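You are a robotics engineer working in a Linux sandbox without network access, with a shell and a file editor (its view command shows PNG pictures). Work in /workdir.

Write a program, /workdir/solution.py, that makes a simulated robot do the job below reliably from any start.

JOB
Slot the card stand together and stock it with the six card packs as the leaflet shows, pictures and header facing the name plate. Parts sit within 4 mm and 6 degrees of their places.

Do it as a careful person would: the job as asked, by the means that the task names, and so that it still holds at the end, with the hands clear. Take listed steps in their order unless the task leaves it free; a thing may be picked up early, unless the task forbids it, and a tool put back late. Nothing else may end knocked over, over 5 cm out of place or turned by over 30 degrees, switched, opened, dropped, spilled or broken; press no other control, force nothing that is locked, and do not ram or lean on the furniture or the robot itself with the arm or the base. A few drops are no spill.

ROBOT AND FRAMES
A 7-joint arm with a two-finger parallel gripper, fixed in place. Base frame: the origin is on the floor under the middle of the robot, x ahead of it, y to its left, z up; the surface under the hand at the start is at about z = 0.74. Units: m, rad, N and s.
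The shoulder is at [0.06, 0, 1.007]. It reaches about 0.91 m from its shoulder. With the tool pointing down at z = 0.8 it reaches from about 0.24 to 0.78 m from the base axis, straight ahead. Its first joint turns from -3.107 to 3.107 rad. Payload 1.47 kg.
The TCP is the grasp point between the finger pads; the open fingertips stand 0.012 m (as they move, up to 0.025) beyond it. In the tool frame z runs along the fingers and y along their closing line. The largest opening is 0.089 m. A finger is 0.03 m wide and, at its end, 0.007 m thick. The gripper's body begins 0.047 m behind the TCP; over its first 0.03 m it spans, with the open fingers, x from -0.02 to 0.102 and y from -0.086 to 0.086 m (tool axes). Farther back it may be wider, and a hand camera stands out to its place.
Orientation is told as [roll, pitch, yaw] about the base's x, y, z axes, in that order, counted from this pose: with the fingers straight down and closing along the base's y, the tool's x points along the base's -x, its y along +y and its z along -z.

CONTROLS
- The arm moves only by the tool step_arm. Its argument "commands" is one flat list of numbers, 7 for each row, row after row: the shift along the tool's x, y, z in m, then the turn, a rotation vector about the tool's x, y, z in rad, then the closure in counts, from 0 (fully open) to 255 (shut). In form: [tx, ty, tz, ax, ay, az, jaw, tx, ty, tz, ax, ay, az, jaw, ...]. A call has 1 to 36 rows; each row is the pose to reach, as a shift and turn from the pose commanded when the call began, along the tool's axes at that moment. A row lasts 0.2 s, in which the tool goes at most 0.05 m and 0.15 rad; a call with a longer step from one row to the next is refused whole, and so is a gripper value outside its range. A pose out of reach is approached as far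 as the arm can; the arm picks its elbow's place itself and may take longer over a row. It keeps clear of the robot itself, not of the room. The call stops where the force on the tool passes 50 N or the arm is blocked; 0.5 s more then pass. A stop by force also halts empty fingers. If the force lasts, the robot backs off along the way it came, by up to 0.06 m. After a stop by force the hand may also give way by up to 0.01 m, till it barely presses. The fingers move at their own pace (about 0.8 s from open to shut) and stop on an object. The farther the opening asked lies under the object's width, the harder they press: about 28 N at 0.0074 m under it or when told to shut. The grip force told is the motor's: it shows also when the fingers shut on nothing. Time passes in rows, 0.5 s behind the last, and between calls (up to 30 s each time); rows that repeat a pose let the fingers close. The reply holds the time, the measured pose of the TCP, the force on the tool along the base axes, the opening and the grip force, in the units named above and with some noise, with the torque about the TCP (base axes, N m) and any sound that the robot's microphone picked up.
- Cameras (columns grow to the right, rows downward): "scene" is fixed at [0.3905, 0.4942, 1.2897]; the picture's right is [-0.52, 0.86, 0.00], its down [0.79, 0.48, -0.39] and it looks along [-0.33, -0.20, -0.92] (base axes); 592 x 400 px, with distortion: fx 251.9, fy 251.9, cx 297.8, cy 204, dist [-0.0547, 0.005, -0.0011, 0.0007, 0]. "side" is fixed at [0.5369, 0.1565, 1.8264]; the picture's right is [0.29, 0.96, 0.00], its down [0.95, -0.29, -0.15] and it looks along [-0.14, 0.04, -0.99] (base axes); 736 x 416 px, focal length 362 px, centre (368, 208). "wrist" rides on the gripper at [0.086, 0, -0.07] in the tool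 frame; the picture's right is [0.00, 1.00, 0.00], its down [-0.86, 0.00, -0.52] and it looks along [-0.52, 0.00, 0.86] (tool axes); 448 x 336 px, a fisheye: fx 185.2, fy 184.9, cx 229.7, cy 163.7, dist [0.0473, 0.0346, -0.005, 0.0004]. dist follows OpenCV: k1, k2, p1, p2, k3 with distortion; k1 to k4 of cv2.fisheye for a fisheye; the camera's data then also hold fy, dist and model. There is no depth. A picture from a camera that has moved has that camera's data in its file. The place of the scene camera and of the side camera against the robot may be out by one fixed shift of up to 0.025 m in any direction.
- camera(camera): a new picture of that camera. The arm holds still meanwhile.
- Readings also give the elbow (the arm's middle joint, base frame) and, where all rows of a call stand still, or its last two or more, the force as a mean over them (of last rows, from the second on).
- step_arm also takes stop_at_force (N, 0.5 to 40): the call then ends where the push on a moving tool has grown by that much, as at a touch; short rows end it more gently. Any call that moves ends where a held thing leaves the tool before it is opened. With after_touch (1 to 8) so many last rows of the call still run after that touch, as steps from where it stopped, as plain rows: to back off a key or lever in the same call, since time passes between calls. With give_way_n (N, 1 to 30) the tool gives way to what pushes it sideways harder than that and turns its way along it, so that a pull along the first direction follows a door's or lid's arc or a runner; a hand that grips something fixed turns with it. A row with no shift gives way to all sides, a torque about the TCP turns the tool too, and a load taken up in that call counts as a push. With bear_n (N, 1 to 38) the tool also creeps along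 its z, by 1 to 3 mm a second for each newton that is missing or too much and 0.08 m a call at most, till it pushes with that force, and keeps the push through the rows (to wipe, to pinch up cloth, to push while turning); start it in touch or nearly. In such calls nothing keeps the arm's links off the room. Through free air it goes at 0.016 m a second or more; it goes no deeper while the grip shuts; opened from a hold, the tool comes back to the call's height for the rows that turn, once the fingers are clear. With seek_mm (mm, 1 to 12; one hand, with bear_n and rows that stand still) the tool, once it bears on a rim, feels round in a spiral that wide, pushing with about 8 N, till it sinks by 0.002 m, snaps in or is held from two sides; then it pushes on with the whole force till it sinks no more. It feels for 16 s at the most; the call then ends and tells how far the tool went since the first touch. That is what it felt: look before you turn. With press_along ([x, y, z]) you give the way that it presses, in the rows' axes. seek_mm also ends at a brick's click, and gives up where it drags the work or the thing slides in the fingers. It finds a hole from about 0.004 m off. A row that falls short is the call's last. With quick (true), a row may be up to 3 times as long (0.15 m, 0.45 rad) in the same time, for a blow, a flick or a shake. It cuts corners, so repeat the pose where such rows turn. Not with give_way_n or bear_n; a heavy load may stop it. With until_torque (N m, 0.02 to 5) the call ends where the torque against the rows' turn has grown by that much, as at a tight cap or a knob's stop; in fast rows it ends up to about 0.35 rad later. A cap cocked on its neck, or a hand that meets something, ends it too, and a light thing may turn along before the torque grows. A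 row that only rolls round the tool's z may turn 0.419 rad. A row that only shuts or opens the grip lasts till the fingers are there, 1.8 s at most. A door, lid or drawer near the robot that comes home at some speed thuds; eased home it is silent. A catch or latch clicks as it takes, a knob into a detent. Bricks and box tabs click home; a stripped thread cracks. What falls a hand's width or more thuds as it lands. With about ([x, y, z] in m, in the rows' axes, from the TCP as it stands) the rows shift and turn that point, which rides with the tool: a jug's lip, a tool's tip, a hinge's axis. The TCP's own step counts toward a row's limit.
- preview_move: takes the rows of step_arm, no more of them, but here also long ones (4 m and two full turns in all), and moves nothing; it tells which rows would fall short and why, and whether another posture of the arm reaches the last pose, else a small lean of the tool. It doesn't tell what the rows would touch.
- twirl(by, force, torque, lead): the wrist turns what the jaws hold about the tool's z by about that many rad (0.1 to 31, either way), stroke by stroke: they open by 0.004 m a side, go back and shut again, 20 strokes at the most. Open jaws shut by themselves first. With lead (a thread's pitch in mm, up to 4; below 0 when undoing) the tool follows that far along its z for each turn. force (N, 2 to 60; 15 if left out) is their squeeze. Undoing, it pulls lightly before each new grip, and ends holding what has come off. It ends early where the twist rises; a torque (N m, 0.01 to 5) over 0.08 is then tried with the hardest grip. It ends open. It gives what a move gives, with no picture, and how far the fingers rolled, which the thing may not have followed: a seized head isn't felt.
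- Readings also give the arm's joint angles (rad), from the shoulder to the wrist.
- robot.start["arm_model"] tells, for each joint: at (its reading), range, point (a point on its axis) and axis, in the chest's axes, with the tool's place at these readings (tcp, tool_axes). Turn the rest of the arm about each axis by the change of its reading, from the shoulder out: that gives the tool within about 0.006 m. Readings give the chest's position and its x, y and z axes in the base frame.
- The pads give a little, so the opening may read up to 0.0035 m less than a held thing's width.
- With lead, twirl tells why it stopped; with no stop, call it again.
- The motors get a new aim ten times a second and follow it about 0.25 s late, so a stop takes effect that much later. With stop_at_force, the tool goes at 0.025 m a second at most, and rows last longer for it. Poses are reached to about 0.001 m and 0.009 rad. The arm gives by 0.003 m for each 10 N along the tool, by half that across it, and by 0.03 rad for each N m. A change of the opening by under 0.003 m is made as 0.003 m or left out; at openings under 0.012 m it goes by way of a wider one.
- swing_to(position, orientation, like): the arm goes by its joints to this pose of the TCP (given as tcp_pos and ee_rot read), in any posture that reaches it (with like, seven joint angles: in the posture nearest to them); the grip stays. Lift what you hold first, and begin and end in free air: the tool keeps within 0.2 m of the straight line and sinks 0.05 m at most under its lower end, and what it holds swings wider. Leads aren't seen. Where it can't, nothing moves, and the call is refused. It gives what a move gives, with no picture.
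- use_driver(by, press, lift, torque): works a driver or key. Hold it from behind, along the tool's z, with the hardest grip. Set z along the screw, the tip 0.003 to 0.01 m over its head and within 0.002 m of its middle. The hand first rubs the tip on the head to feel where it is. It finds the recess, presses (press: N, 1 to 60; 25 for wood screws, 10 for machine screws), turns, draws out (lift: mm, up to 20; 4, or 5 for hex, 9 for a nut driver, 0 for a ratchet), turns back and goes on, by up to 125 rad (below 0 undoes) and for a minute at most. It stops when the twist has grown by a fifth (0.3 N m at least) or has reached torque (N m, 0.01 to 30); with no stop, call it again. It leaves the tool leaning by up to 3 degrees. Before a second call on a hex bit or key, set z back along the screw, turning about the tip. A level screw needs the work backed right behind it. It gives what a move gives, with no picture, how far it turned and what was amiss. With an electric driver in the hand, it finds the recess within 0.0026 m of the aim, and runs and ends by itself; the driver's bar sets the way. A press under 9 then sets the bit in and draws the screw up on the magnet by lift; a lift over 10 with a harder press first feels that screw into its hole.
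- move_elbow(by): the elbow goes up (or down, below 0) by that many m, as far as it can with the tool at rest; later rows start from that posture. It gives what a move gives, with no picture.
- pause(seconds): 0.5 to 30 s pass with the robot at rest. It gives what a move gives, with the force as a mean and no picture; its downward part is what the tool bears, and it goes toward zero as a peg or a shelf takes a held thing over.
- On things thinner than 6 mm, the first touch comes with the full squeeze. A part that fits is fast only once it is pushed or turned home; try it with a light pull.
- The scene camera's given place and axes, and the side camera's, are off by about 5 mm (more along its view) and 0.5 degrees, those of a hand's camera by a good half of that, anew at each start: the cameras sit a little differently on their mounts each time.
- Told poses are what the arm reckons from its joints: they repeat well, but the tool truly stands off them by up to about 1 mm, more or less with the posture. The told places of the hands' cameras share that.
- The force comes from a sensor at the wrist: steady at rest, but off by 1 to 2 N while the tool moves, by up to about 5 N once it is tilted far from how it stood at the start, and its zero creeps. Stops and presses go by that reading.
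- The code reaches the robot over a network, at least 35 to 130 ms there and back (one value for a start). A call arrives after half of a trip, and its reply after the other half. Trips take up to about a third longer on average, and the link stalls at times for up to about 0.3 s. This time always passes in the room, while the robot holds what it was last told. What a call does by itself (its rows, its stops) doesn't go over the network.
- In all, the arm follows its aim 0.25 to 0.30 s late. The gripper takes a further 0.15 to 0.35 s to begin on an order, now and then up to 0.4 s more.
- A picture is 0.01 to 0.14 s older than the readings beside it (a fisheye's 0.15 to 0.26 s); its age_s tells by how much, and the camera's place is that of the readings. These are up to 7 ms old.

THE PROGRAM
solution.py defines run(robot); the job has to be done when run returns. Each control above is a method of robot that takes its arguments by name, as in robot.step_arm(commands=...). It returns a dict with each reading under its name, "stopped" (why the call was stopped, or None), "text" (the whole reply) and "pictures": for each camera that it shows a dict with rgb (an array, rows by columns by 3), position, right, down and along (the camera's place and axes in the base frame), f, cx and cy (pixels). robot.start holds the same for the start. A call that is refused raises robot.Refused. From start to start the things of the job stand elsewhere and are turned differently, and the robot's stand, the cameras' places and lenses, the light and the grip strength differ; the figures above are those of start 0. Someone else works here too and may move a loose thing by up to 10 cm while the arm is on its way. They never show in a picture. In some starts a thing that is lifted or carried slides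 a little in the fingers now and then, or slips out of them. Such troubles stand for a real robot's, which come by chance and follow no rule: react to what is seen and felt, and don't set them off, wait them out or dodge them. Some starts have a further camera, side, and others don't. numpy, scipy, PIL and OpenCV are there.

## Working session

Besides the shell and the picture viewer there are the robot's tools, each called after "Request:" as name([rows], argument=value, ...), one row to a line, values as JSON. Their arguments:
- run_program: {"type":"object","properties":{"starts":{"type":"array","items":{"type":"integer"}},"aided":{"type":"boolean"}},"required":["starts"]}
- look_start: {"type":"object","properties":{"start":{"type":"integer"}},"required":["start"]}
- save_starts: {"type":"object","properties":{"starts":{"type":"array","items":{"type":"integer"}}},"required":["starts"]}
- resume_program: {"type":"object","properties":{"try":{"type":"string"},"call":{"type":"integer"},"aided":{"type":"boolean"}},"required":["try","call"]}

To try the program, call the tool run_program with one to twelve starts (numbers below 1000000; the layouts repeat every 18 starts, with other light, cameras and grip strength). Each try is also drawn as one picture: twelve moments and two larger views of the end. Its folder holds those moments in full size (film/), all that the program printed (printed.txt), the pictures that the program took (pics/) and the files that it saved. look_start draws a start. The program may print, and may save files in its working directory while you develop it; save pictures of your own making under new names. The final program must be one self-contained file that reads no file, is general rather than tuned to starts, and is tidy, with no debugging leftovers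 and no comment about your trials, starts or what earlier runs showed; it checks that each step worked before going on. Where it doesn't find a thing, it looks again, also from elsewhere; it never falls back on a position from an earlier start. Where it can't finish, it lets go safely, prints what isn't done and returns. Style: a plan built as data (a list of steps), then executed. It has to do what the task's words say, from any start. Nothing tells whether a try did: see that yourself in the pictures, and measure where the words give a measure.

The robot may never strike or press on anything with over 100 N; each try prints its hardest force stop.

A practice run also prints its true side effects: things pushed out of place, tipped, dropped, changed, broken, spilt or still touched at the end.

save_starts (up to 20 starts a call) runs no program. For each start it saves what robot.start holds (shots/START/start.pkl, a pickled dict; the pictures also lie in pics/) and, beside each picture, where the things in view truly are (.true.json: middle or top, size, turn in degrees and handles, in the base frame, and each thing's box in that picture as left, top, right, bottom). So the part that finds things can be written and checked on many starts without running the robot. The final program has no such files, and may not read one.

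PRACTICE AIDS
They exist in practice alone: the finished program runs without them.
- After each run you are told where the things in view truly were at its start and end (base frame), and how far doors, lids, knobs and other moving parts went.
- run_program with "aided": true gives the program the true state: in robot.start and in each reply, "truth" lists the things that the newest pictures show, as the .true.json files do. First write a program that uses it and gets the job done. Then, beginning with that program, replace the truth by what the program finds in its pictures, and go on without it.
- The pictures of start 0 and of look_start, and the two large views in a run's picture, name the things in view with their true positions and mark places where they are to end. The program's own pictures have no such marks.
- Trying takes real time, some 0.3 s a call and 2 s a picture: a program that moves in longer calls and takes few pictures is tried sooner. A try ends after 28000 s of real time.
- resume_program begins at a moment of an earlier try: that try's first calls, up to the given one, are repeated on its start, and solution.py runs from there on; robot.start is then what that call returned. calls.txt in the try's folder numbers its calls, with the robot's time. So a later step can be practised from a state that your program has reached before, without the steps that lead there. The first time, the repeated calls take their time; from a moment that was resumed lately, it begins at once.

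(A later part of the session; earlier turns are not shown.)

```bash
cd /workdir && sed -n 540,1000p solution.py
```

```text
# ---------------------------------------------------------------- finding things

GROUND = np.stack(np.meshgrid(np.arange(-1.2, 1.3, 0.006), np.arange(-1.2, 1.2, 0.006), MAT), axis=-1)[:, :, 0]
SPACE = np.mgrid[-0.36:0.6:0.009, -0.31:0.34:0.009, 0.002:0.2:0.012].reshape(3, -1).T


def white_of(pictures):
    """The colour of white things, from the brightest pixels that are not burnt out."""
    colours = np.vstack([picture.rgb[::4, ::4].reshape(-1, 3) for picture in pictures])
    colours = colours[colours.max(1) < 235]
    return np.median(colours[colours.min(1) > np.percentile(colours.min(1), 85)], axis=0)


def blue_ground(picture):
    """Which points of the ground the picture shows in the mat's blue."""
    pixels = picture.project(GROUND)
    red, green, blue = np.moveaxis(sample(cv2.blur(picture.rgb, (3, 3)), pixels) / white_of([picture]), -1, 0)
    mask = picture.inside(pixels) & (blue > 1.55 * red + 0.01) & (blue > 1.2 * green) & (red < 0.6)
    return cv2.morphologyEx(mask.astype(np.uint8), cv2.MORPH_OPEN, np.ones((4, 4))) > 0


def mat_frame(points):
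    """The frame on the middle of the mat, with y away from the robot, or None if these points do not span it."""
    fits = []
    for yaw in np.arange(0, 360, 0.25) * DEG:
        low, high = np.percentile(points[::3] @ turn(Z, yaw)[:3, :2], (0.2, 99.8), axis=0)
        if high[0] - low[0] > high[1] - low[1] and low[1] + high[1] > 0:
            fits.append((np.prod(high - low), yaw, low, high))
    _, yaw, low, high = min(fits)
    if (np.abs(high - low - MAT_SIZE) < (0.03, 0.06)).all():
        return turn(Z, yaw) @ shift((low[0] + high[0]) / 2, low[1] + MAT_SIZE[1] / 2 - 0.01, MAT)
    return None


# Each hue is a range of log(red / green) and log(blue / green): its two ends and its width.
HUES = {
    "blue": ((-0.48, 0.72), (-0.22, 0.47), 0.08),
    "white": ((-0.03, 0.02), (0.16, -0.13), 0.07),
    "walnut": ((0.24, -0.1), (0.62, -0.52), 0.08),
    "pine": ((0.21, -0.42), (0.47, -0.8), 0.08),
    "oak": ((0.26, -0.2), (0.8, -1.2), 0.15),
    "plum": ((1.3, 0.62), (1.7, 0.8), 0.12),
    "pink": ((0.62, 0.24), (0.9, 0.33), 0.1),
    "yellow": ((0.27, -1.35), (0.44, -2.7), 0.14),
    "red": ((1.6, 0.15), (2.3, 0.22), 0.25),
}
CARD = ("white", box((-30, 30), (-11, -9), (-30, 30))), (None, box((-20, 20), (-11, -9), (-24, 24)))

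# The hue of each thing, and the patches on it that have another.
LOOKS = {
    "bench": ("white", ("blue", BENCH.boxes[0] + (0 * Z, np.full(3, 0.1 * MM)))),
    "rack": ("oak",),
    "plinth": ("walnut", ("white", box((-50, 50), (-74, -61), (-1, 1)))),
    "left side": ("oak",), "right side": ("oak",), "low rail": ("oak",), "tall rail": ("oak",),
    "header": ("plum", ("white", box((-52, 52), (-3, -2), (89, 114)))),
    "shelf": ("pine",),
    "rose pack": ("pink", *CARD), "sunflower pack": ("yellow", *CARD), "strawberry pack": ("red", *CARD),
}


def hue_numbers(name, points):
    """The hue at points on a thing, as its number; one past the last for what has no one hue."""
    ground, *patches = LOOKS.get(name, (None,))
    hues = [*HUES, None]
    numbers = np.full(len(points), hues.index(ground))
    for hue, (middle, half) in patches:
        numbers[(np.abs(points - middle) < half).all(1)] = hues.index(hue)
    return numbers


def skin(family):
    """Points spread evenly over a thing and what rides on it, in no order, with their normals and hues."""
    rows = []
    for body in family:
        boxes, seat = body.shape.boxes, inverse(family[0].pose) @ body.pose
        areas = np.cumsum(np.repeat(4 * np.prod(boxes[:, 1], axis=1, keepdims=True) / boxes[:, 1], 2))
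        ranks = np.linspace(0, 1, int(areas[-1] / (4 * MM) ** 2))
        steps = np.outer(np.arange(len(ranks)) + 0.5, 1.1673039782614 ** -np.arange(1.0, 5)) % 1
        faces = np.searchsorted(areas, steps[:, 3] * areas[-1])
        normals = np.eye(3)[faces // 2 % 3] * (faces % 2 * 2 - 1)[:, None]
        points = boxes[faces // 6, 0] + boxes[faces // 6, 1] * np.where(normals == 0, 2 * steps[:, :3] - 1, normals)
        bare = ~within(boxes, points + 0.1 * MM * normals)
        columns = apply(seat, points), normals @ seat[:3, :3].T, hue_numbers(body.name, points), ranks
        rows.append(np.column_stack(columns)[bare])
    rows = np.vstack(rows)
    rows = rows[np.argsort(rows[:, 7])]
    rows = rows[rows[:, 6] < len(HUES)]
    return rows[:, :3], rows[:, 3:6], rows[:, 6].astype(int)


class Sight:
    """What a picture shows that the known things do not account for."""

    def __init__(self, picture, white, things):
        self.picture, self.rays = picture, picture.rays().reshape(-1, 3)
        light = np.log(cv2.GaussianBlur(picture.rgb, (0, 0), 0.8) / white + 0.004).reshape(-1, 3)
        chroma = light[:, ::2] - light[:, 1:2]
        self.hues = np.ones((len(HUES) + 1, len(chroma)), np.float32)
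        for k, (start, end, width) in enumerate(HUES.values()):
            way, off = np.subtract(end, start), chroma - start
            off -= np.clip(off @ way / (way @ way), 0, 1)[:, None] * way
            self.hues[k] = 1 / (1 + ((off ** 2).sum(1) / width ** 2) ** 2)
        self.vague = 0.3 - 0.6 * self.hues[2:-1].max(0)
        self.depth = np.where(picture.inside(picture.grid()), 9.0, 0.0).ravel()
        self.known, self.faces = 1 - self.hues[5:-1].max(0), np.zeros(len(chroma), np.float32)
        self.cover(None, picture.hand.pose, hand_boxes(picture.width)[:-2] + (0 * Z, np.full(3, 2 * MM)))
        for body in things:
            self.cover(body.name, body.pose, body.shape.boxes)

    def cover(self, name, pose, boxes):
        """Takes a known thing into account: it hides what is behind it and explains its own hue."""
        eye = apply(inverse(pose), self.picture.pose[:3, 3])
        for middle, half in boxes:
            towards = pose[:3, :3] @ (middle - eye)
            clear = towards @ towards - half @ half
            index = np.flatnonzero(self.rays @ towards > (np.sqrt(clear) if clear > 0 else -np.inf))
            ways = self.rays[index] @ pose[:3, :3] + 1e-12
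            through, across = (middle - eye) / ways, half / np.abs(ways)
            near = (through - across).max(1)
            hit = (near > 0) & (near < (through + across).min(1)) & (near < self.depth[index])
            index, points = index[hit], eye + ways[hit] * near[hit, None]
            self.depth[index], self.known[index] = near[hit], self.hues[hue_numbers(name, points), index]
            plain = name in LOOKS and name not in PRINTS
            self.faces[index] = plain * (self.faces.max() + 1 + (through - across)[hit].argmax(1))

    def lookup(self, local):
        """For points in the camera's frame: their pixels' numbers, their distances and whether they show."""
        height, width = self.picture.rgb.shape[:2]
        column, row = np.moveaxis(self.picture.pixels(local) + 0.5, -1, 0).astype(int)
        index = row.clip(0, height - 1) * width + column.clip(0, width - 1)
        distance = np.sqrt(dot(local, local))
        return index, distance, distance < self.depth[index] + 0.004

    def gains(self, index, hues):
        """How much better than the known things these hues fit at these pixels, and how far that can be told."""
        own, known = self.hues[hues, index], self.known[index]
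        return own - known + (1 - own) * (1 - known) * self.vague[index], 1 - own * known

    def strange_edges(self):
        """For each pixel: whether a new edge could be told there, how far off the nearest one is, in pixels,
        and the normal of the plane through that edge and the eye, in the camera's frame."""
        picture, size = self.picture, self.picture.rgb.shape[:2]
        light = np.log(cv2.GaussianBlur(picture.rgb, (0, 0), 0.6) + 3)
        slope = ((np.gradient(light, axis=1) + 1j * np.gradient(light, axis=0)) ** 2).sum(-1)
        slope = cv2.GaussianBlur(slope.real, (0, 0), 0.9) + 1j * cv2.GaussianBlur(slope.imag, (0, 0), 0.9)
        strength, angle = np.sqrt(np.abs(slope)).astype(np.float32), np.angle(slope) / 2
        across = np.dstack([np.cos(angle), np.sin(angle)])
        ridge = strength >= np.maximum(*(sample(strength, picture.grid() + way * across) for way in (1, -1)))
        faces = self.faces.reshape(size)
        telling = (faces > 0) & (cv2.morphologyEx(faces, cv2.MORPH_GRADIENT, np.ones((3, 3))) == 0)
        strong = strength > 0.03 + 2 * np.median(strength[telling])
        edges = telling & ridge & strong & (self.hues[0].reshape(size) < 0.7)
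        rays = (self.rays @ picture.pose[:3, :3]).reshape(*size, 3)
        along = np.gradient(rays, axis=0) * across[..., :1] - np.gradient(rays, axis=1) * across[..., 1:]
        distance, nearest = distance_transform_edt(~edges, return_indices=True)
        return telling.ravel(), distance.ravel(), unit(np.cross(rays, along))[tuple(nearest)].reshape(-1, 3)


class Hunt:
    """The search for one thing, with what rides on it, in what the pictures leave unexplained."""

    def __init__(self, sights, family, bench):
        self.sights, self.shape, self.bench = sights, family[0].shape, bench
        self.points, self.normals, self.hues = skin(family)
        self.middle = (self.points.min(0) + self.points.max(0)) / 2
        self.random = np.random.default_rng(len(sights))
        self.level, self.tried = True, []

    def gain(self, poses, count):
        """How much of the pictures the thing explains in each pose, and what part that is of all that would show."""
        total, most = np.zeros((2, len(poses)))
        for sight in self.sights:
            seen = inverse(sight.picture.pose) @ poses
            turned = seen[:, :3, :3].transpose(0, 2, 1)
            local = self.points[:count] @ turned + seen[:, None, :3, 3]
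            index, distance, shows = sight.lookup(local)
            gain, telling = sight.gains(index, self.hues[:count])
            weight = shows * (-dot(local, self.normals[:count] @ turned) / distance).clip(0)
            total, most = total + (weight * gain).mean(1), most + (weight * telling).mean(1)
        return total, total / (most + 0.1)

    def merits(self, poses, count):
        total, purity = self.gain(poses, count)
        return total * np.abs(purity) ** 1.5

    def grounded(self, poses):
        floor = MAT - (poses[..., 2, :3] @ self.points[:300].T).min(-1)
        poses[..., 2, 3] = floor if self.level else np.maximum(floor - 0.007, poses[..., 2, 3])
        return poses

    def seeds(self, count):
        """Random poses through the places that show the thing's hue from all sides."""
        space = apply(self.bench, SPACE[SPACE[:, 2] < 0.1] if self.level else SPACE)
        votes = np.zeros(len(space))
        for sight in self.sights:
            index, _, shows = sight.lookup(apply(inverse(sight.picture.pose), space))
            gain, _ = sight.gains(index, np.bincount(self.hues).argmax())
            votes += shows * np.where(gain < 0, 2 * gain, gain)
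        chances = (votes - 0.25 * votes.max()).clip(1e-9)
        poses = np.tile(np.eye(4), (count, 1, 1))
        if self.level:
            yaws = Rotation.from_rotvec(np.outer(self.random.uniform(0, 2 * np.pi, count), Z)).as_matrix()
            poses[:, :3, :3] = yaws @ self.random.choice(LIES[self.shape], count)[:, :3, :3]
        else:
            poses[:, :3, :3] = Rotation.from_quat(self.random.normal(size=(count, 4))).as_matrix()
        through = np.einsum("nij,nj->ni", poses[:, :3, :3], self.random.choice(self.points, count))
        poses[:, :3, 3] = self.random.choice(space, count, p=chances / chances.sum()) - through
        return self.grounded(poses)

    def climb(self, poses, sizes, count):
        """Improves each pose by random moves of these sizes."""
        freedom, tries = ((1, 1, 0, 0, 0, 18), 16) if self.level else ((1, 1, 1, 18, 18, 18), 32)
        for size in sizes:
            steps = size * self.random.normal(size=(len(poses), tries, 6)) * freedom
            steps *= self.random.random(steps.shape) < 0.7 * (np.arange(tries) > 0)[:, None]
            turns = Rotation.from_rotvec(steps[..., 3:].reshape(-1, 3)).as_matrix().reshape(-1, tries, 3, 3)
            moved = np.repeat(poses[:, None], tries, axis=1)
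            moved[..., :3, :3] = turns @ moved[..., :3, :3]
            moved[..., :3, 3] += steps[..., :3] + (poses[:, None] - moved)[..., :3, :3] @ self.middle
            merits = self.merits(self.grounded(moved).reshape(-1, 4, 4), count).reshape(-1, tries)
            poses = moved[np.arange(len(poses)), merits.argmax(1)]
        return poses

    def best(self, poses, count, keep):
        """The best of these poses on the bench, less those that fill the same space as a better or a tried one."""
        spread, kept = np.diag(2 * self.points.std(0)), list(self.tried)

        def bulk(pose):
            return np.c_[pose[:3, :3] @ spread @ pose[:3, :3].T, apply(pose, self.middle)]

        bulks = [bulk(pose) for pose in kept]
        for pose in poses[np.argsort(-self.merits(poses, count))[:20 * keep]]:
            fresh = not bulks or np.linalg.norm(np.array(bulks) - bulk(pose), axis=(1, 2)).min() > 0.014
            on_bench = apply(inverse(self.bench) @ pose, self.middle)[0] > SPACE[0, 0]
            if fresh and on_bench and len(kept) < len(self.tried) + keep:
                kept.append(pose)
                bulks.append(bulk(pose))
        return np.array(kept[len(self.tried):]).reshape(-1, 4, 4)

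    def flipped(self, poses):
        """Each pose with its half turns, which fill about the same space."""
        middle = max(self.shape.boxes, key=lambda box: box[1].prod())[0]
        flips = [shift(*middle) @ turn(axis, np.pi) @ shift(*-middle) for axis in (0 * Z, Z, X, Y)]
        return (poses[:, None] @ np.array(flips[:2 if self.shape in FIXTURES else 4])).reshape(-1, 4, 4)

    def candidates(self, level):
        """A few new poses that fit the hues well: flat on the bench, or else in any way."""
        self.level = level
        poses = self.best(self.seeds(4000 if level else 9000), 60, 40)
        poses = self.best(self.climb(poses, np.geomspace(0.015, 0.005, 6), 80), 300, 8)
        poses = self.best(self.climb(self.flipped(poses), np.geomspace(0.008, 0.003, 5), 160), 600, 6)
        poses = self.climb(poses, np.geomspace(0.004, 0.001, 5), 400)
        self.tried += list(poses)
        return poses


class Trace(Hunt):
    """The same search by edges instead of hues, for wood that has fallen on wood."""

    def __init__(self, sights, family, bench):
        super().__init__(sights, family, bench)
        self.maps = [sight.strange_edges() for sight in sights]
        self.order = self.random.permutation(len(self.shape.points))

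    def merits(self, poses, count):
        """How much more of the thing's edges would lie on new edges in the pictures than by chance."""
        shape, chosen, total = self.shape, self.order[:count], np.zeros(len(poses))
        for sight, (telling, off, planes) in zip(self.sights, self.maps):
            seen = inverse(sight.picture.pose) @ poses
            turned = seen[:, :3, :3].transpose(0, 2, 1)
            local, tangents = shape.points[chosen] @ turned + seen[:, None, :3, 3], shape.tangents[chosen] @ turned
            index, distance, shows = sight.lookup(local)
            facing = np.minimum(*(dot(local, shape.normals[chosen, k] @ turned) for k in (0, 1))) < 0
            length = np.sqrt(1.001 - (dot(local, tangents) / distance) ** 2)
            askew = dot(planes[index], tangents) / length
            match = 1 / (1 + (off[index] / 1.5) ** 2 + (askew / 0.15) ** 2)
            total += (shows * facing * telling[index] * length * (match - 0.15)).mean(1)
        return total

    def wires(self):
        """Points in space, with their directions, that lie on new edges in three pictures or more."""
        points = []
        for sight, (_, off, _) in zip(self.sights, self.maps):
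            if (off == 0).any():
                index, eye = self.random.choice(np.flatnonzero(off == 0), 60000), sight.picture.pose[:3, 3]
                distance = sight.depth[index] - 0.004 - 0.2 * self.random.random(len(index)) ** 2
                points.append(eye + sight.rays[index] * distance[:, None])
        points, normals = np.vstack([*points, Z]), []
        for sight, (_, off, planes) in zip(self.sights, self.maps):
            index, _, shows = sight.lookup(apply(inverse(sight.picture.pose), points))
            normals.append((shows & (off[index] < 1.1))[:, None] * planes[index] @ sight.picture.pose[:3, :3].T)
        normals = np.stack(normals, axis=1)
        likely = np.argsort(-normals.any(2).sum(1))[:20000]
        points, normals = points[likely], normals[likely]
        spread, axes = np.linalg.eigh(normals.transpose(0, 2, 1) @ normals)
        votes = (normals.any(2) * (np.abs(normals @ axes[..., :1])[..., 0] < 0.07)).sum(1) + spread[:, 1].clip(0, 0.3)
        best = np.argsort(-votes)[:1500]
        return points[best], axes[best, :, 0]

    def seeds(self, count):
        """Random poses that lay an edge of the thing along such a point."""
        points, ways = self.wires()
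        wire, own = self.random.integers(len(points), size=count), self.random.choice(self.order, count)
        frames = []
        for first in (ways[wire] * self.random.choice((1, -1), (count, 1)), self.shape.tangents[own]):
            second = unit(np.cross(first, self.random.normal(size=(count, 3))))
            frames.append(np.stack([first, second, np.cross(first, second)], axis=2))
        poses = np.tile(np.eye(4), (count, 1, 1))
        poses[:, :3, :3] = frames[0] @ frames[1].transpose(0, 2, 1)
        poses[:, :3, 3] = points[wire] - np.einsum("nij,nj->ni", poses[:, :3, :3], self.shape.points[own])
        return poses


def leeway(body, along, across):
    """The give of a thing, in mm and degrees alike: as it slides on a level face, and as it lifts or tips."""
    up = np.abs(body.pose[2, :3])
    across *= body.shape not in FIXTURES
    return give(*(along + (across - along) * up), *(across + (along - across) * up))


def settled(body):
    """The pose of a thing made to rest flat on the table, the mat or the plinth, or None if it does not."""
    pose = body.pose
    down = np.abs(pose[2, :3]).argmax()
    axis = np.cross(pose[:3, down] * np.sign(pose[2, down]), Z)
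    pose = frame(turn(axis, 1)[:3, :3] @ pose[:3, :3], pose[:3, 3])
    drop = min((level - lowest(pose, body.shape.boxes) for level in (TABLE, MAT, MAT + 0.018)), key=abs)
    return shift(z=drop) @ pose if np.linalg.norm(axis) < 2 * DEG and abs(drop) < 2.5 * MM else None


def find(sights, family, things, hints=()):
    """Looks for a thing, first where hinted, and puts it where it fits the pictures best. Tells if it fits well."""
    body, pictures, bench = family[0], [sight.picture for sight in sights], things[0].pose
    hunt, rivals = Hunt(sights, family, bench), [Hunt(sights, [Body(name, PACK, bench)], bench) for name in PRINTS]
    trace = Trace(sights, family, bench) if body.shape in PLYWOOD else None
    trials = [(0, 0, 0, body.pose)]

    def weigh(poses, tipping, hinted=False):
        for pose in poses:
            body.put(pose)
            for size in (4, 1.5):
                found = sum(fit(pictures, family, things + family, {body: leeway(body, size, tipping * size)}).values())
            (total,), (purity,) = hunt.gain(body.pose[None], 1500)
            own = body.shape is not PACK or all(rival.gain(body.pose[None], 1500)[0] < total + 0.01 for rival in rivals)
            lines = trace.merits(body.pose[None], 2000)[0] if trace else 0
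            divider = hinted and body.shape is SHELF and share(found[:, 1:], 10) > 0.6
            signs = total * (own and purity > 0.08) + max(0, lines - 0.2) + 0.5 * divider
            free = body.shape not in (SHELF, PACK) or Room(things).gap(body.pose, body.shape.boxes) > -0.004
            free &= all(apart(other.pose, body.pose)[0] > 0.01 for other in things if other.shape is body.shape)
            sound = share(found, 20) * (free and signs > 0.05 and found[0].sum() > 25 and not amiss(found, 0.6))
            trials.append((signs * sound ** 4, sound, len(trials), body.pose))

    weigh(hints, 0.5, hinted=True)
    for way, level in ((hunt, True), (hunt, body.shape in FIXTURES), (trace, False)) * 2:
        if way and max(trials)[1] < 0.76:
            poses = way.candidates(level)
            weigh(poses[:2] if body.shape in FIXTURES else poses, 0.7 if level else 1)
    if body.shape not in (*FIXTURES, PACK) and max(trials)[1]:
        weigh(hunt.flipped(max(trials)[3][None])[1:], 1)
    poses = np.array([max(trials)[3], max(trials)[3] @ HALF_TURN])
    body.put(poses[hunt.merits(poses, 5000).argmax() if body.shape in (PLINTH, PACK, HEADER) else 0])
    return max(trials)[1] > 0.66


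# The ink of each picture in tenths, every ten degrees clockwise from the top on two circles (mm).
# The sunflower's heart sits a little above the middle.
PRINTS = {
    "rose pack": {19: "000288870000000005775000000057770000", 23: "000028710000000001660000000007710000"},
    "sunflower pack": {8: "999999999887665555555556678899999999", 9: "999998876555555555555555555567889999"},
    "strawberry pack": {19: "338700999986600757077799980067675207", 23: "017110023001010200004268757043041000"},
}
CLOCK = np.array([(np.sin(a), 0, np.cos(a)) for a in np.arange(36) * 10 * DEG])
SQUARE = CLOCK / np.abs(CLOCK).max(1, keepdims=True)


def true_turn(pictures, body, things):
    """The turn that brings a pack's pose in line with its printed front, or None if the pictures ask for none."""
    circles, hue = PRINTS[body.name], np.array(HUES[LOOKS[body.name][0]][0])
    spots = np.vstack([*(radius * CLOCK for radius in circles), 27 * SQUARE, 34 * SQUARE]) * MM - 0.0102 * Y
    inks, scores = np.array([list(map(int, circle)) for circle in circles.values()]) / 10, np.zeros((2, 4))
    for picture, (side, flip) in itertools.product(pictures, enumerate(FLIPS)):
        pose, eye = body.pose @ flip, picture.pose[:3, 3]
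        points, sight = apply(pose, spots), pose[:3, 3] - eye
        pixels, facing = picture.project(points), unit(sight) @ pose[:3, 1]
        shows = (picture.inside(pixels) & in_view(picture, points, [b for b in things if b is not body])).reshape(4, 36)
        rim, sharpness = shows[2] & shows[3], facing / np.linalg.norm(sight)
        if facing < 0.25 or rim.sum() < 8:
            continue
        colours = sample(picture.rgb, pixels.reshape(4, 36, 2)) + 0.5
        tint = np.log(colours[3, rim] / colours[2, rim])
        framed = np.median((tint[:, ::2] - tint[:, 1:2]) @ hue) / (hue @ hue)
        scores[side] += min(1, 0.3 * sharpness, 1.5 * rim.mean() * facing) * np.clip(5 * framed - 1, -1, 1)
        paper = np.max([np.roll(colours[2, :, 1] * shows[2], k) for k in range(-2, 3)], axis=0)
        clear = shows[:2] & (paper > 0)
        if framed > 0.2 and clear.any(1).all():
            def pattern(ink):
                return np.concatenate([row[ok] - row[ok].mean() for row, ok in zip(ink, clear)])
            seen = pattern(-np.minimum(colours[:2, :, 1] / (paper + 1e-6), 1))
            misfits = np.array([((seen - pattern(np.roll(inks, 9 * k, axis=1))) ** 2).sum() for k in range(4)])
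            scores[side] -= min(1, 0.15 * sharpness) ** 2 * clear.mean() * (misfits - misfits.min()) / (72 * inks.var())
    scores[0] += 0.15
    scores[:, 0] += 0.05
    side, quarter = np.unravel_index(scores.argmax(), scores.shape)
    return FLIPS[side] @ QUARTERS[quarter] if side or quarter else None

# ---------------------------------------------------------------- room for the hand

class Room:
    """The boxes that the hand has to keep clear of."""

    def __init__(self, bodies):
        self.bodies = bodies
        self.axes = np.array([body.pose[:3, :3] for body in bodies for _ in body.shape.boxes])
        self.middles = np.concatenate([apply(body.pose, body.shape.boxes[:, 0]) for body in bodies])
        self.halves = np.concatenate([body.shape.boxes[:, 1] for body in bodies])

    def gap(self, pose, boxes, enough=0.03):
        """The least distance between these boxes and the room; below zero where they overlap."""
        spans = self.middles - apply(pose, boxes[:, 0])[:, None]
        outside = np.maximum(np.abs(np.einsum("nmj,mjk->nmk", spans, self.axes)) - self.halves, 0)
        radii = np.linalg.norm(boxes[:, 1], axis=1)[:, None]
        mine, theirs = np.nonzero(np.linalg.norm(outside, axis=2) - radii < enough)
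        if not len(mine):
            return enough
        other = np.einsum("ji,pjk->pki", pose[:3, :3], self.axes[theirs])
        own = np.broadcast_to(np.eye(3), other.shape)
        axes = np.concatenate([own, other, np.cross(own[:, :, None], other[:, None]).reshape(-1, 9, 3)], axis=1)
        length = np.linalg.norm(axes, axis=2)
        distance = np.abs(np.einsum("paj,pj->pa", axes, spans[mine, theirs] @ pose[:3, :3]))
        distance -= np.einsum("paj,pj->pa", np.abs(axes), boxes[mine, 1])
        distance -= np.einsum("pak,pk->pa", np.abs(np.einsum("paj,pkj->pak", axes, other)), self.halves[theirs])
        return min(enough, np.where(length > 0.05, distance / (length + 1e-9), -1).max(1).min())

    def arm_gap(self, tool):
        """The same for the wrist and the forearm, less an allowance for the elbow's swing."""
        return min(self.gap(pose, boxes, 0.04) for pose, boxes in arm_links(tool)) - 0.01

    def inland(self, points, outline):
        """How far points are inside the outline of one of the bench's boxes."""
        bench = next(body for body in self.bodies if body.shape is BENCH)
        return (outline[1] - np.abs(apply(inverse(bench.pose), points) - outline[0]))[..., :2].min(-1)

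    def over_mat(self, points, margin):
        return (self.inland(points, BENCH.boxes[0]) > margin).all()

    def hazard(self, points):
        """How likely a part that falls at these points is to go over the table's edge, or to send a pack over it."""
        packs = [body.pose[:3, 3] for body in self.bodies if body.shape is PACK and body.parent is None]
        ways = [np.linalg.norm((points - by)[..., :2], axis=-1) + self.inland(by, BENCH.boxes[1])
                for by in (points, *packs)]
        return np.exp(-np.array(ways) / 0.07).sum(0)


def radius_of(pose):
    return np.linalg.norm((pose[:3, 3] - SHOULDER)[:2])


def to_polar(tool):
    """A tool pose as radius, bearing and height, its lean and its spin, the last two as the arm sees them."""
    x, y, _ = tool[:3, 3] - SHOULDER
    bearing = np.arctan2(y, x)
```

```bash
cd /workdir && sed -n 1000,1470p solution.py
```

```text
    bearing = np.arctan2(y, x)
    rotation = turn(Z, -bearing) @ tool @ DOWN
    axis = np.cross(Z, rotation[:3, 2])
    lean = unit(axis) * np.arctan2(np.linalg.norm(axis), rotation[2, 2])
    spin = wrap(yaw_of(turn(lean, -1) @ rotation) - np.pi)
    return np.array([np.hypot(x, y), bearing, tool[2, 3], lean[0], lean[1], spin])


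def from_polar(polar):
    radius, bearing, height, lean_x, lean_y, spin = polar
    rotation = turn((lean_x, lean_y, 0), 1) @ turn(Z, spin + np.pi) @ DOWN
    return flat(SHOULDER[0], 0, height, bearing) @ shift(radius) @ rotation


def within_reach(polar, spare=0.01):
    """The pose, drawn in towards the shoulder as far as the arm needs."""
    polar = np.array(polar)
    while reach_left(from_polar(polar)) < spare and polar[0] > 0.3:
        polar[0] -= 0.003
    return from_polar(polar)


def line(start, end, stride=0.02):
    """Poses along the straight way from one pose to another."""
    distance, angle = apart(start, end)
    count = int(max(distance / stride, angle / (4 * stride))) + 1
    step = untwist(inverse(start) @ end)
    return [start @ twist(step * k / count) for k in range(1, count + 1)]


def strain(tools):
    """How awkward poses are for the arm: leaning, stretched out, folded up or at the end of the wrist's turn."""
    spans = (tools[..., :3, 3] - SHOULDER) * (1, 1, 0)
    outward, across, along = unit(spans), tools[..., :3, 0], tools[..., :3, 2]
    lean = lean_of(tools)
    spin = np.abs(np.arctan2(np.cross(outward, across)[..., 2], (outward * across).sum(-1)))
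    room_behind = np.linalg.norm(spans, axis=-1) - 0.35 * (outward * along).sum(-1)
    spare = reach_left(tools)
    cost = (lean / (45 * DEG)) ** 2 + 2 * np.clip(1 - spare / 0.015, 0, 1) + 2 * np.clip((spin / DEG - 160) / 12, 0, 1)
    cost = cost + 30 * np.clip(0.4 - room_behind, 0, None) * np.clip(lean / (20 * DEG), 0, 1) ** 2
    return np.where((lean > 66 * DEG) | (spare < MM) | (across[..., 2] < -0.6), np.inf, cost)


def vantage(eye, target, spins, squint=17 * DEG):
    """The easiest tool pose from which the camera looks from about this place at the target, past the fingers."""
    along = unit(np.subtract(target, eye))
    poses = []
    for spin in spins:
        inward = -turn(Z, np.arctan2(eye[1], eye[0] - SHOULDER[0]) + spin * DEG)[:3, 0]
        down = unit(inward - along * (inward @ along))
        wanted = frame(np.array([np.cross(down, along), down, along]).T, eye) @ turn(X, -squint) @ inverse(CAMERA)
        pose = within_reach(to_polar(wanted), 0.015)
        poses.append((strain(pose) + 15 * apart(pose, wanted)[0] + abs(spin) / 300, spin, pose))
    return min(poses)[2]


def arch_over(start, end, height, spin_from, swerve=0.0):
    """Three legs: up to a height, across round the shoulder with a swerve to one side, and down.

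    The wrist stays within its turn.
    """
    first, last = to_polar(start), to_polar(end)
    first[5] = spin_from
    spare = min(0.01, reach_left(start), reach_left(end)) - 1e-4
    corners = [first, first.copy(), last.copy(), last]
    corners[1][2], corners[2][2] = max(height, first[2]), max(height, last[2])
    outwards, round_about = unit((last - first)[:2] * (1, 0.6))
    legs = []
    for a, b, bow in zip(corners, corners[1:], np.outer((0, swerve, 0), (round_about, -outwards / 0.6, 0, 0, 0, 0))):
        count = int(np.linalg.norm((b - a + 2 * bow) * (1, 0.65, 1, 0.25, 0.25, 0.18)) / 0.015 + 0.95)
        parts = np.linspace(0, 1, count + 1)[1:]
        legs.append([within_reach(a + (b - a) * part + bow * np.sin(np.pi * part), spare) for part in parts])
    return legs


def route(room, load, start, end, spin_from, floor):
    """A low way above a floor that keeps the load, boxes with their seats on the tool, clear of the room.

    It begins with a step aside if something hangs over the start. A part is carried where a fall would do least harm.
    """
    def gap(tool):
        return min(room.arm_gap(tool), *(room.gap(tool @ seat, boxes) for seat, boxes in load))

    def clear(legs):
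        return all(gap(pose) >= needs[k] for k in (1, 0, 2) for pose in legs[k][::-1])

    def risk(legs):
        points = np.reshape([pose[:3, 3] for pose in legs[1]], (-1, 3))
        return (room.hazard(points) + 0.1) @ (points[:, 2] - hang - MAT)

    needs = min(gap(start), 0.003) - 1.5 * MM, 0.025, min(gap(end), 0.003) - 1.5 * MM
    hang = max(tool[2, 3] - lowest(tool @ seat, boxes) for tool in (start, end) for seat, boxes in load)
    heights = np.arange(max(floor + hang, min(start[2, 3], end[2, 3])), 1.3, 0.015)
    swerves = (0, 0.05, -0.05, 0.1, -0.1) if len(load) > 1 else (0,)
    for aside in [0 * X, *(far * turn(Z, k * 45 * DEG)[:3, 0] for far in (0.012, 0.03) for k in range(8))]:
        first, ways = line(start, shift(*aside) @ start, 0.006), []
        for swerve in swerves if min(map(gap, first)) >= needs[0] else ():
            arches = (arch_over(first[-1], end, height, spin_from, swerve) for height in heights)
            ways += itertools.islice(filter(clear, arches), 1)
        if ways:
            up, across, down = min(ways, key=risk)
            return first + up, across, down
    raise Trouble("there is no free way")


# ---------------------------------------------------------------- grips

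PAD = np.array([(x, 0, z) for x in np.arange(-14.5, 15) for z in np.arange(-29.5, 0)]) * MM
STAND_OFF = shift(z=-0.045)


def fingertips(axis, anchor, tilt, side):
    """The frame of fingertips at an anchor that close along an axis and lean about it."""
    closing = np.eye(3)[axis]
    along = turn(closing, tilt * DEG)[:3, :3] @ (-Z if axis < 2 else -Y)
    return frame(np.array([np.cross(side * closing, along), side * closing, along]).T, np.multiply(anchor, MM))


def grips(boxes, axis, anchor, tilts, depths, offsets=(0,), cost=0.0, copies=(np.eye(4),)):
    """Grips that close on boxes along an axis, leaning about that axis, with the tips a depth past an anchor.

    A grip is the tool's pose in the thing's frame, the width between the pads and a cost, which
    grows as the pads touch less of the boxes.
    """
    width, found = 2 * boxes[0, 1, axis], []
    for tilt, side, depth, offset in itertools.product(tilts, (1, -1), depths, offsets):
        tips = fingertips(axis, anchor, tilt, side) @ shift(offset * MM, 0, depth * MM)
        touching = PAD[within(boxes, apply(tips, PAD))]
        if len(touching) >= 45 and touching.std(0).sum() > 6 * MM:
            weakness = 25 / np.sqrt(len(touching)) + abs(offset) / 20
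            found += [(copy @ tips @ shift(z=-fingertip(width)), width, cost + weakness) for copy in copies]
    return found


def rim_grips(boxes, axis):
    """Grips on the faces of a board from all round its rim, for a part that has fallen."""
    middle, found = np.average(boxes[:, 0], axis=0, weights=boxes[:, 1].prod(1)), []
    for tilt, offset in itertools.product(range(0, 360, 15), range(-80, 81, 20)):
        ray = apply(fingertips(axis, middle / MM, tilt, 1), (offset * X + np.outer(np.arange(-120, 120), Z)) * MM)
        for rim in ray[within(boxes, ray)][:1]:
            found += grips(boxes, axis, rim / MM, (tilt,), (18,), cost=2 + np.linalg.norm(rim - middle) / 0.06)
    return found


def edge_grips(axis, anchor, width, down, depth=2):
    """Grips on the edges of a panel that lies flat. A corner of each pad comes down a depth past the anchor."""
    closing, found = np.eye(3)[axis], []
    for tilt, side in itertools.product((-55, -45, -35, -26, -12, 0, 12, 26, 35, 45, 55), (1, -1)):
        along = turn(closing, tilt * DEG)[:3, :3] @ down
        across = np.cross(side * closing, along)
        tips = frame(np.array([across, side * closing, along]).T,
                     (anchor + depth * down - 15.5 * across * np.sign(round(across @ down, 3))) * MM)
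        found.append((tips @ shift(z=-fingertip(width * MM)), width * MM, 5))
    return found


def panel_grips(shape, height):
    found = grips(shape.boxes, 1, (0, 0, height), range(-30, 31, 10), (14, 19)) + rim_grips(shape.boxes, 1)
    found += grips(shape.boxes, 1, (0, 0, height), (0,), (10,), cost=1)
    for x, down in itertools.product((-45, -15, 15, 45), (Y, -Y)):
        found += edge_grips(2, (x, 0, height / 2), height, down) if height * MM < FULL_OPENING else []
    return found


def side_grips(shape, inward):
    board = shape.boxes[shape.boxes[:, 0, 0] == 0]
    found = grips(board, 0, (0, 19, 110), (-10, 0, 10), (18,)) + rim_grips(board, 0)
    for (y, height), down in itertools.product(((-9, 76), (-26, 76), (-43, 42)), (X, -X)):
        found += edge_grips(2, (0, y, height / 2), height, down)
    for (middle, half), axis in itertools.product(shape.boxes[shape.boxes[:, 0, 0] != 0] / MM, (1, 2)):
        found += edge_grips(axis, middle, 2 * half[axis], -inward * X, 1.7)
    return found


TILTS = (-62, -55, -45, -35, -25, -15, 0, 15, 25, 35, 45, 55, 62)
GRIPS = {
    LEFT_SIDE: side_grips(LEFT_SIDE, 1),
    RIGHT_SIDE: side_grips(RIGHT_SIDE, -1),
    LOW_RAIL: panel_grips(LOW_RAIL, 38),
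    TALL_RAIL: panel_grips(TALL_RAIL, 72),
    HEADER: panel_grips(HEADER, 125),
    SHELF: (grips(SHELF.boxes[1:], 0, (0, 0, 53), TILTS, (4, 9, 15, 25), (-12, -6, 0, 6, 12))
            + grips(SHELF.boxes[1:], 0, (0, 0, 30), (-120, -90, -60, -45, 45, 60, 90, 120), (0, 8), cost=1)
            + grips(SHELF.boxes[1:], 1, (0, 0, 45), TILTS, (4, 10, 20), (-10, 0, 10))
            + rim_grips(SHELF.boxes, 1) + rim_grips(SHELF.boxes[:1], 2)),
    PACK: (grips(PACK.boxes, 0, (0, 0, 38), TILTS, (7, 12, 20), (-10, -5, 0, 5, 10), copies=QUARTERS)
           + grips(PACK.boxes, 0, (0, 0, 0), (-135, -120, -105, -90, -75, -60, -45, 45, 60, 75, 90, 105, 120, 135),
                   (-4, 0, 6), cost=1, copies=QUARTERS[:2])
           + grips(PACK.boxes, 1, (0, 0, 38), TILTS, (15, 28), (-15, 0, 15), copies=QUARTERS)),
}
GRIPS = {shape: [np.array(column) for column in zip(*rows)] for shape, rows in GRIPS.items()}


def opening(width, tight=False):
    """How wide the fingers open to take a thing of this width, or to let it go in a tight place."""
    return min(FULL_OPENING, width + (0.004 if tight and width > 0.012 else 0.012 if tight else 0.016))


class Spot:
    """A pose where a thing rests or is to rest, and what each grip costs there.

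    way lists the offsets, in the base frame, by which the thing comes down to it;
    back is the side from which the camera sees little of it.
    """

    def __init__(self, room, shape, pose, way=(0.03 * Z,), taking=False, back=np.zeros(3)):
        self.room, self.shape, self.pose, self.way, self.taking = room, shape, pose, way, taking
        self.itself = Room([Body("", shape, pose)])
        self.tools = pose @ GRIPS[shape][0]
        passes = np.array([self.tools, shift(*way[0]) @ self.tools, self.tools @ STAND_OFF])
        self.guess = strain(passes).max(0) + np.maximum(self.tools[:, :3, 0] @ back, 0)
        self.face_down = shape is PACK and pose[2, 1] > 0.7
        self.known = {}

    def cost(self, grip):
        if grip not in self.known:
            self.known[grip] = self.guess[grip] + self.tightness(grip)
        return self.known[grip]

    def tightness(self, grip):
        """What it costs that the hand has little room here; infinite if it has none."""
        tool, width = self.tools[grip], GRIPS[self.shape][1][grip]
        hand = hand_boxes(opening(width) if self.taking else max(width, opening(0.005, True)))
        if self.itself.gap(tool, hand_boxes(opening(width, True))) < 1.5 * MM:
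            return np.inf
        least = np.inf
        for pose in [tool, *line(tool, tool @ STAND_OFF, 0.016), *(shift(*offset) @ tool for offset in self.way)]:
            least = min(least, self.room.gap(pose, hand, 0.008))
            if least < (1.5 if self.taking else 0.4) * MM:
                return np.inf
        if min(self.room.arm_gap(tool), self.room.arm_gap(tool @ STAND_OFF)) < 0.003:
            return np.inf
        return 3 * (1 - least / 0.008) ** 2


def best_grip(start, goals):
    """The cheapest grip that suits a spot and one of the goals: its cost, its number and that goal."""
    guesses = GRIPS[start.shape][2] + start.guess + np.array([goal.guess for goal in goals])
    best = (np.inf, None, None)
    for k, grip in zip(*np.unravel_index(np.argsort(guesses, axis=None), guesses.shape)):
        if guesses[k, grip] >= best[0]:
            break
        if np.isfinite(start.cost(grip)):
            cost = GRIPS[start.shape][2][grip] + start.cost(grip) + goals[k].cost(grip)
            if cost < best[0]:
                best = (cost, grip, goals[k])
    return best


def mat_stops(room, shape, bench):
    """Free places on the mat to set a thing down for a new grip: a spot to put it on and one to take it from."""
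    probe = np.array([box((-25, 25), (-25, 25), (12, 100))])
    places = [bench @ shift(x, y) for x in np.arange(-0.34, 0.35, 0.015) for y in np.arange(-0.24, 0.15, 0.015)]
    loose = Room([body for body in room.bodies if body.shape is not BENCH])

    def merit(place):
        off = abs(radius_of(place) - 0.56)
        return loose.gap(place, probe, 0.06) - 0.35 * max(0, off - 0.08) - 0.01 * off - 0.06 * room.hazard(place[:3, 3])

    def free(pose):
        return room.over_mat(apply(pose, shape.points[::20]), 0.005) and loose.gap(pose, shape.boxes) > 0.015

    places, stops = sorted(places, key=merit, reverse=True)[:350], []
    for rest, yaw in itertools.product(RESTS[shape], range(0, 360, 30)):
        chosen = []
        for pose in (place @ turn(Z, yaw * DEG) @ rest for place in places):
            if all(np.linalg.norm((pose - other)[:3, 3]) > 0.07 for other in chosen) and free(pose):
                chosen.append(pose)
            if len(chosen) == 6:
                break
        stops += [(Spot(room, shape, pose), Spot(room, shape, pose, taking=True)) for pose in chosen]
    for put, _ in stops:
        put.guess += 3 * room.hazard(put.pose[:3, 3])
    return stops


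def fixture_stops(room, shape, fixture):
    """The same on top of the plinth, or for a panel in the free slots of the rack, upright or on its end."""
    others = Room([body for body in room.bodies if body is not fixture])
    if fixture.shape is PLINTH:
        seats = [flat(x, 0, 0, yaw * DEG) @ rest
                 for x in (-0.03, 0.03) for yaw in range(0, 360, 20) for rest in RESTS[shape]]
    else:
        seats = [shift(*slot[:3, 3]) @ flip @ stance
                 for _, slot in RACK_SLOTS for flip in FLIPS for stance in STANCES.get(shape, ())]
    return [(Spot(room, shape, pose, (0.022 * Z,)), Spot(room, shape, pose, taking=True))
            for pose in (fixture.pose @ seat for seat in seats) if others.gap(pose, shape.boxes) > 0.005]


def plan_grip(start, goals, stops, direct=True):
    """The first grip and goal of the cheapest way to one of the goals, with as few stopovers as will do.

    A pack that lies face down has to show its picture first.
    """
    best = best_grip(start, goals) if direct and not start.face_down else (np.inf, None, None)
    if best[0] < 7.5:
        return best[1:]
    stops, onward = stops(), {goal: 0.0 for goal in goals}
    for further in range(4):
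        last, onward = onward, {}
        for put, take in stops:
            if put not in last and (further or not put.face_down):
                cost, _, goal = best_grip(take, list(last))
                if goal:
                    onward[put] = last[goal] + cost + 2 * apart(put.pose, goal.pose)[0]
        ways = [(cost + onward[put] + 2 * apart(start.pose, put.pose)[0], grip, put)
                for put in onward for cost, grip, _ in [best_grip(start, [put])]]
        best = min([best, *ways], key=lambda way: way[0])
        if best[2] or not onward:
            break
    return best[1:]


def pushes(room, body):
    """Pushes that slide a part into the open, best first: its new spot, and where the shut fingers begin and end."""
    boxes, hand, itself = body.shape.boxes, hand_boxes(0.004), Room([body])
    middle, height = apply(body.pose, body.shape.points.mean(0)), max(lowest(body.pose, boxes), MAT) + 2.5 * MM
    tools = [turn(Z, yaw * DEG) @ turn(Y, lean * DEG) @ turn(Z, spin * DEG) @ DOWN
             for lean in (0, 15, 30) for yaw in range(0, 360, 30) for spin in range(0, 360 if lean else 1, 90)]
    tools = sorted((shift(*middle[:2], height - lowest(tool, hand)) @ tool for tool in tools), key=strain)

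    def slides(way):
        gaps = [room.gap(shift(*way * part + 0.003 * Z) @ body.pose, boxes, 0.002) for part in np.linspace(0, 1, 8)]
        return room.over_mat(middle + way, 0.06) and min(gaps) > gaps[0] - MM

    def free(tool):
        return np.isfinite(strain(tool)) and min(room.gap(tool, hand, 0.003), room.arm_gap(tool)) > 2 * MM

    ways = filter(slides, (far * turn(Z, yaw * DEG)[:3, 0] for far in (0.05, 0.1) for yaw in range(0, 360, 20)))
    spots = [Spot(room, body.shape, shift(*way) @ body.pose, taking=True) for way in ways]
    for spot in sorted(spots, key=lambda spot: best_grip(spot, [spot])[0]):
        way = (spot.pose - body.pose)[:3, 3]
        for tool in tools if best_grip(spot, [spot])[2] else ():
            behind = (shift(*-far * unit(way)) @ tool for far in np.arange(0, 0.4, 0.004))
            first = next(pose for pose in behind if itself.gap(pose, hand) > 0.006)
            last = shift(*way + 0.008 * unit(way)) @ first
            if all(map(free, [shift(z=0.04) @ first, first, *line(first, last)])):
                yield spot, first, last
                break


# ---------------------------------------------------------------- the arm

class Arm:
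    """Moves the tool and keeps track of where it was told to be (aim) and where it is (tool)."""

    def __init__(self, robot):
        self.robot, self.reading = robot, robot.start
        self.jaw, self.holding, self.correction = 0.0, None, np.eye(4)
        self.aim = self.tool

    @property
    def told(self):
        return frame(Rotation.from_euler("xyz", self.reading["ee_rot"]).as_matrix(), self.reading["tcp_pos"]) @ DOWN

    @property
    def tool(self):
        return self.correction @ self.told

    @property
    def width(self):
        return self.reading["width"]

    @property
    def spin(self):
        """The wrist's spin as in to_polar, but counted on past half a turn where the last joint is."""
        joint = -self.reading["joint angles"][6]
        return joint + wrap(to_polar(self.aim)[5] - joint)

    def correct(self, tool):
        """Takes note of where the tool truly is."""
        self.aim = tool @ inverse(self.tool) @ self.aim
        self.correction = tool @ inverse(self.told)

    def call(self, control, **arguments):
        try:
            return getattr(self.robot, control)(**arguments)
        except self.robot.Refused as refusal:
            raise Trouble(f"the robot refused: {refusal}") from refusal

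    def send(self, poses, **options):
        """One call. Gives why it stopped, or None."""
        back = inverse(self.aim)
        rows = [float(value) for pose in poses for value in (*untwist(back @ pose), self.jaw)]
        self.reading = self.call("step_arm", commands=rows, **options)
        distance, angle = apart(self.tool, poses[-1])
        stopped = self.reading["stopped"] or ("it fell short" if distance > 0.005 or angle > 0.04 else None)
        if not stopped:
            self.aim = poses[-1]
        elif "stop_at_force" in options:
            way = untwist(back @ poses[-1])
            self.aim = self.aim @ twist(way * ((back @ self.tool)[:3, 3] @ way[:3]) / (way[:3] @ way[:3]))
        if stopped and ("stop_at_force" not in options or apart(self.aim, self.tool)[0] > 0.003):
            self.aim = self.tool
        gone = "left the tool" in (stopped or "")
        if self.holding and (gone or self.width < max(self.holding - 0.002, self.holding / 2)):
            self.holding = None
            raise Trouble("the part slipped out of the fingers")
        return stopped

    def follow(self, poses, speed):
        """Goes through the poses, easing in and out, at most at this speed in m/s."""
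        poses = [self.aim, *poses]
        steps = [untwist(inverse(a) @ b) for a, b in zip(poses, poses[1:])]
        marks = np.cumsum([0] + [max(np.linalg.norm(s[:3]), 0.2 * np.linalg.norm(s[3:]), 1e-6) for s in steps])
        stride, at, k, rows = 0.0, 0.0, 0, []
        while at < marks[-1]:
            stride = min(0.2 * speed, 0.028, stride + 0.006, 0.003 + np.sqrt(0.01 * (marks[-1] - at)))
            at = min(at + stride, marks[-1])
            k = min(np.searchsorted(marks, at, "right"), len(steps)) - 1
            rows.append(poses[k] @ twist(steps[k] * (at - marks[k]) / (marks[k + 1] - marks[k])))
        rows.append(poses[-1])
        for first in range(0, len(rows), 36):
            stopped = self.send(rows[first:first + 36])
            if stopped:
                raise Trouble(f"a move stopped: {stopped}")
        self.aim = self.aim @ twist(0.3 * untwist(inverse(self.aim) @ self.tool))

    def move(self, pose, speed=0.06):
        self.follow([pose], speed)

    def feel(self, pose, force, speed=0.025):
        """Goes straight to the pose unless it meets this force; tells whether it did."""
        poses = line(self.aim, pose, 0.2 * speed)
        return any(self.send(poses[first:first + 36], stop_at_force=force) for first in range(0, len(poses), 36))

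    def open_to(self, width):
        self.jaw, self.holding = float(np.clip(255 * (1 - width / FULL_OPENING), 0, 255)), None
        self.send([self.aim] * 2)

    def raise_elbow(self):
        if abs(self.reading["joint angles"][2]) > 0.5:
            self.reading = self.call("move_elbow", by=0.3)

    def unwind(self):
        """Swings back into the plain posture, high above the bench, if the shoulder has wound itself up."""
        if abs(self.reading["joint angles"][2]) > 1.4:
            polar, spin = to_polar(self.aim), np.clip(self.spin, -2.5, 2.5)
            self.follow(arch_over(self.aim, self.aim, 1.1, self.spin)[0] or [self.aim], 0.14)
            pose = from_polar((0.45, polar[1], 1.12, 0, 0, spin))
            angles = Rotation.from_matrix((pose @ DOWN)[:3, :3]).as_euler("xyz")
            self.reading = self.call("swing_to", position=pose[:3, 3].tolist(), orientation=angles.tolist(),
                                     like=[float(polar[1]), -0.1, 0, 1.7, 0, 1.5, float(-spin)])
            self.correction, self.aim = np.eye(4), pose

    def look(self, mount):
        return Picture(self.call("camera", camera="wrist")["pictures"]["wrist"], mount, self.width)


# ---------------------------------------------------------------- the plan

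# place: in mm from the middle of the plinth's top, with the name plate towards -y.
# aim: how far from that place to steer. way: where the part pauses on its way down, from the aim.
Step = namedtuple("Step", "action part place aim way reversible", defaults=("", None, (0, 0, 0), (), False))
TIERS = (("rose", 35, 74), ("sunflower", 0, 40), ("strawberry", -35, 6))
FITTINGS = [
    Step("install", "left side", (-85, 0, -11), way=((0, 0, 22),)),
    Step("install", "right side", (85, 0, -11), way=((0, 0, 22),)),
    Step("install", "low rail", (0, -52.5, 2.7), way=((0, 0, 39),), reversible=True),
    Step("install", "tall rail", (0, -17.5, 2.7), way=((0, 0, 73),), reversible=True),
    Step("install", "tall rail", (0, 17.5, 36.7), way=((0, 0, 73),), reversible=True),
    Step("install", "header", (0, 52.5, 70.7), way=((0, 0, 73),)),
    *(Step("install", "shelf", (0, y, z), (0, 0.8, 0), ((0, -28, 76), (0, -5, 44), (0, 0, 42)), reversible=True)
      for _, y, z in TIERS),
    *(Step("install", f"{kind} pack", (42 * side, y, z + 43), (1.5 * side, 0, 2.5), ((0, -30, 62), (0, 0, 62)))
      for kind, y, z in TIERS for side in (-1, 1)),
]
PLAN = [Step("survey"), Step("gather"), *FITTINGS, Step("inspect")]


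# ---------------------------------------------------------------- keeping track of the bench
```

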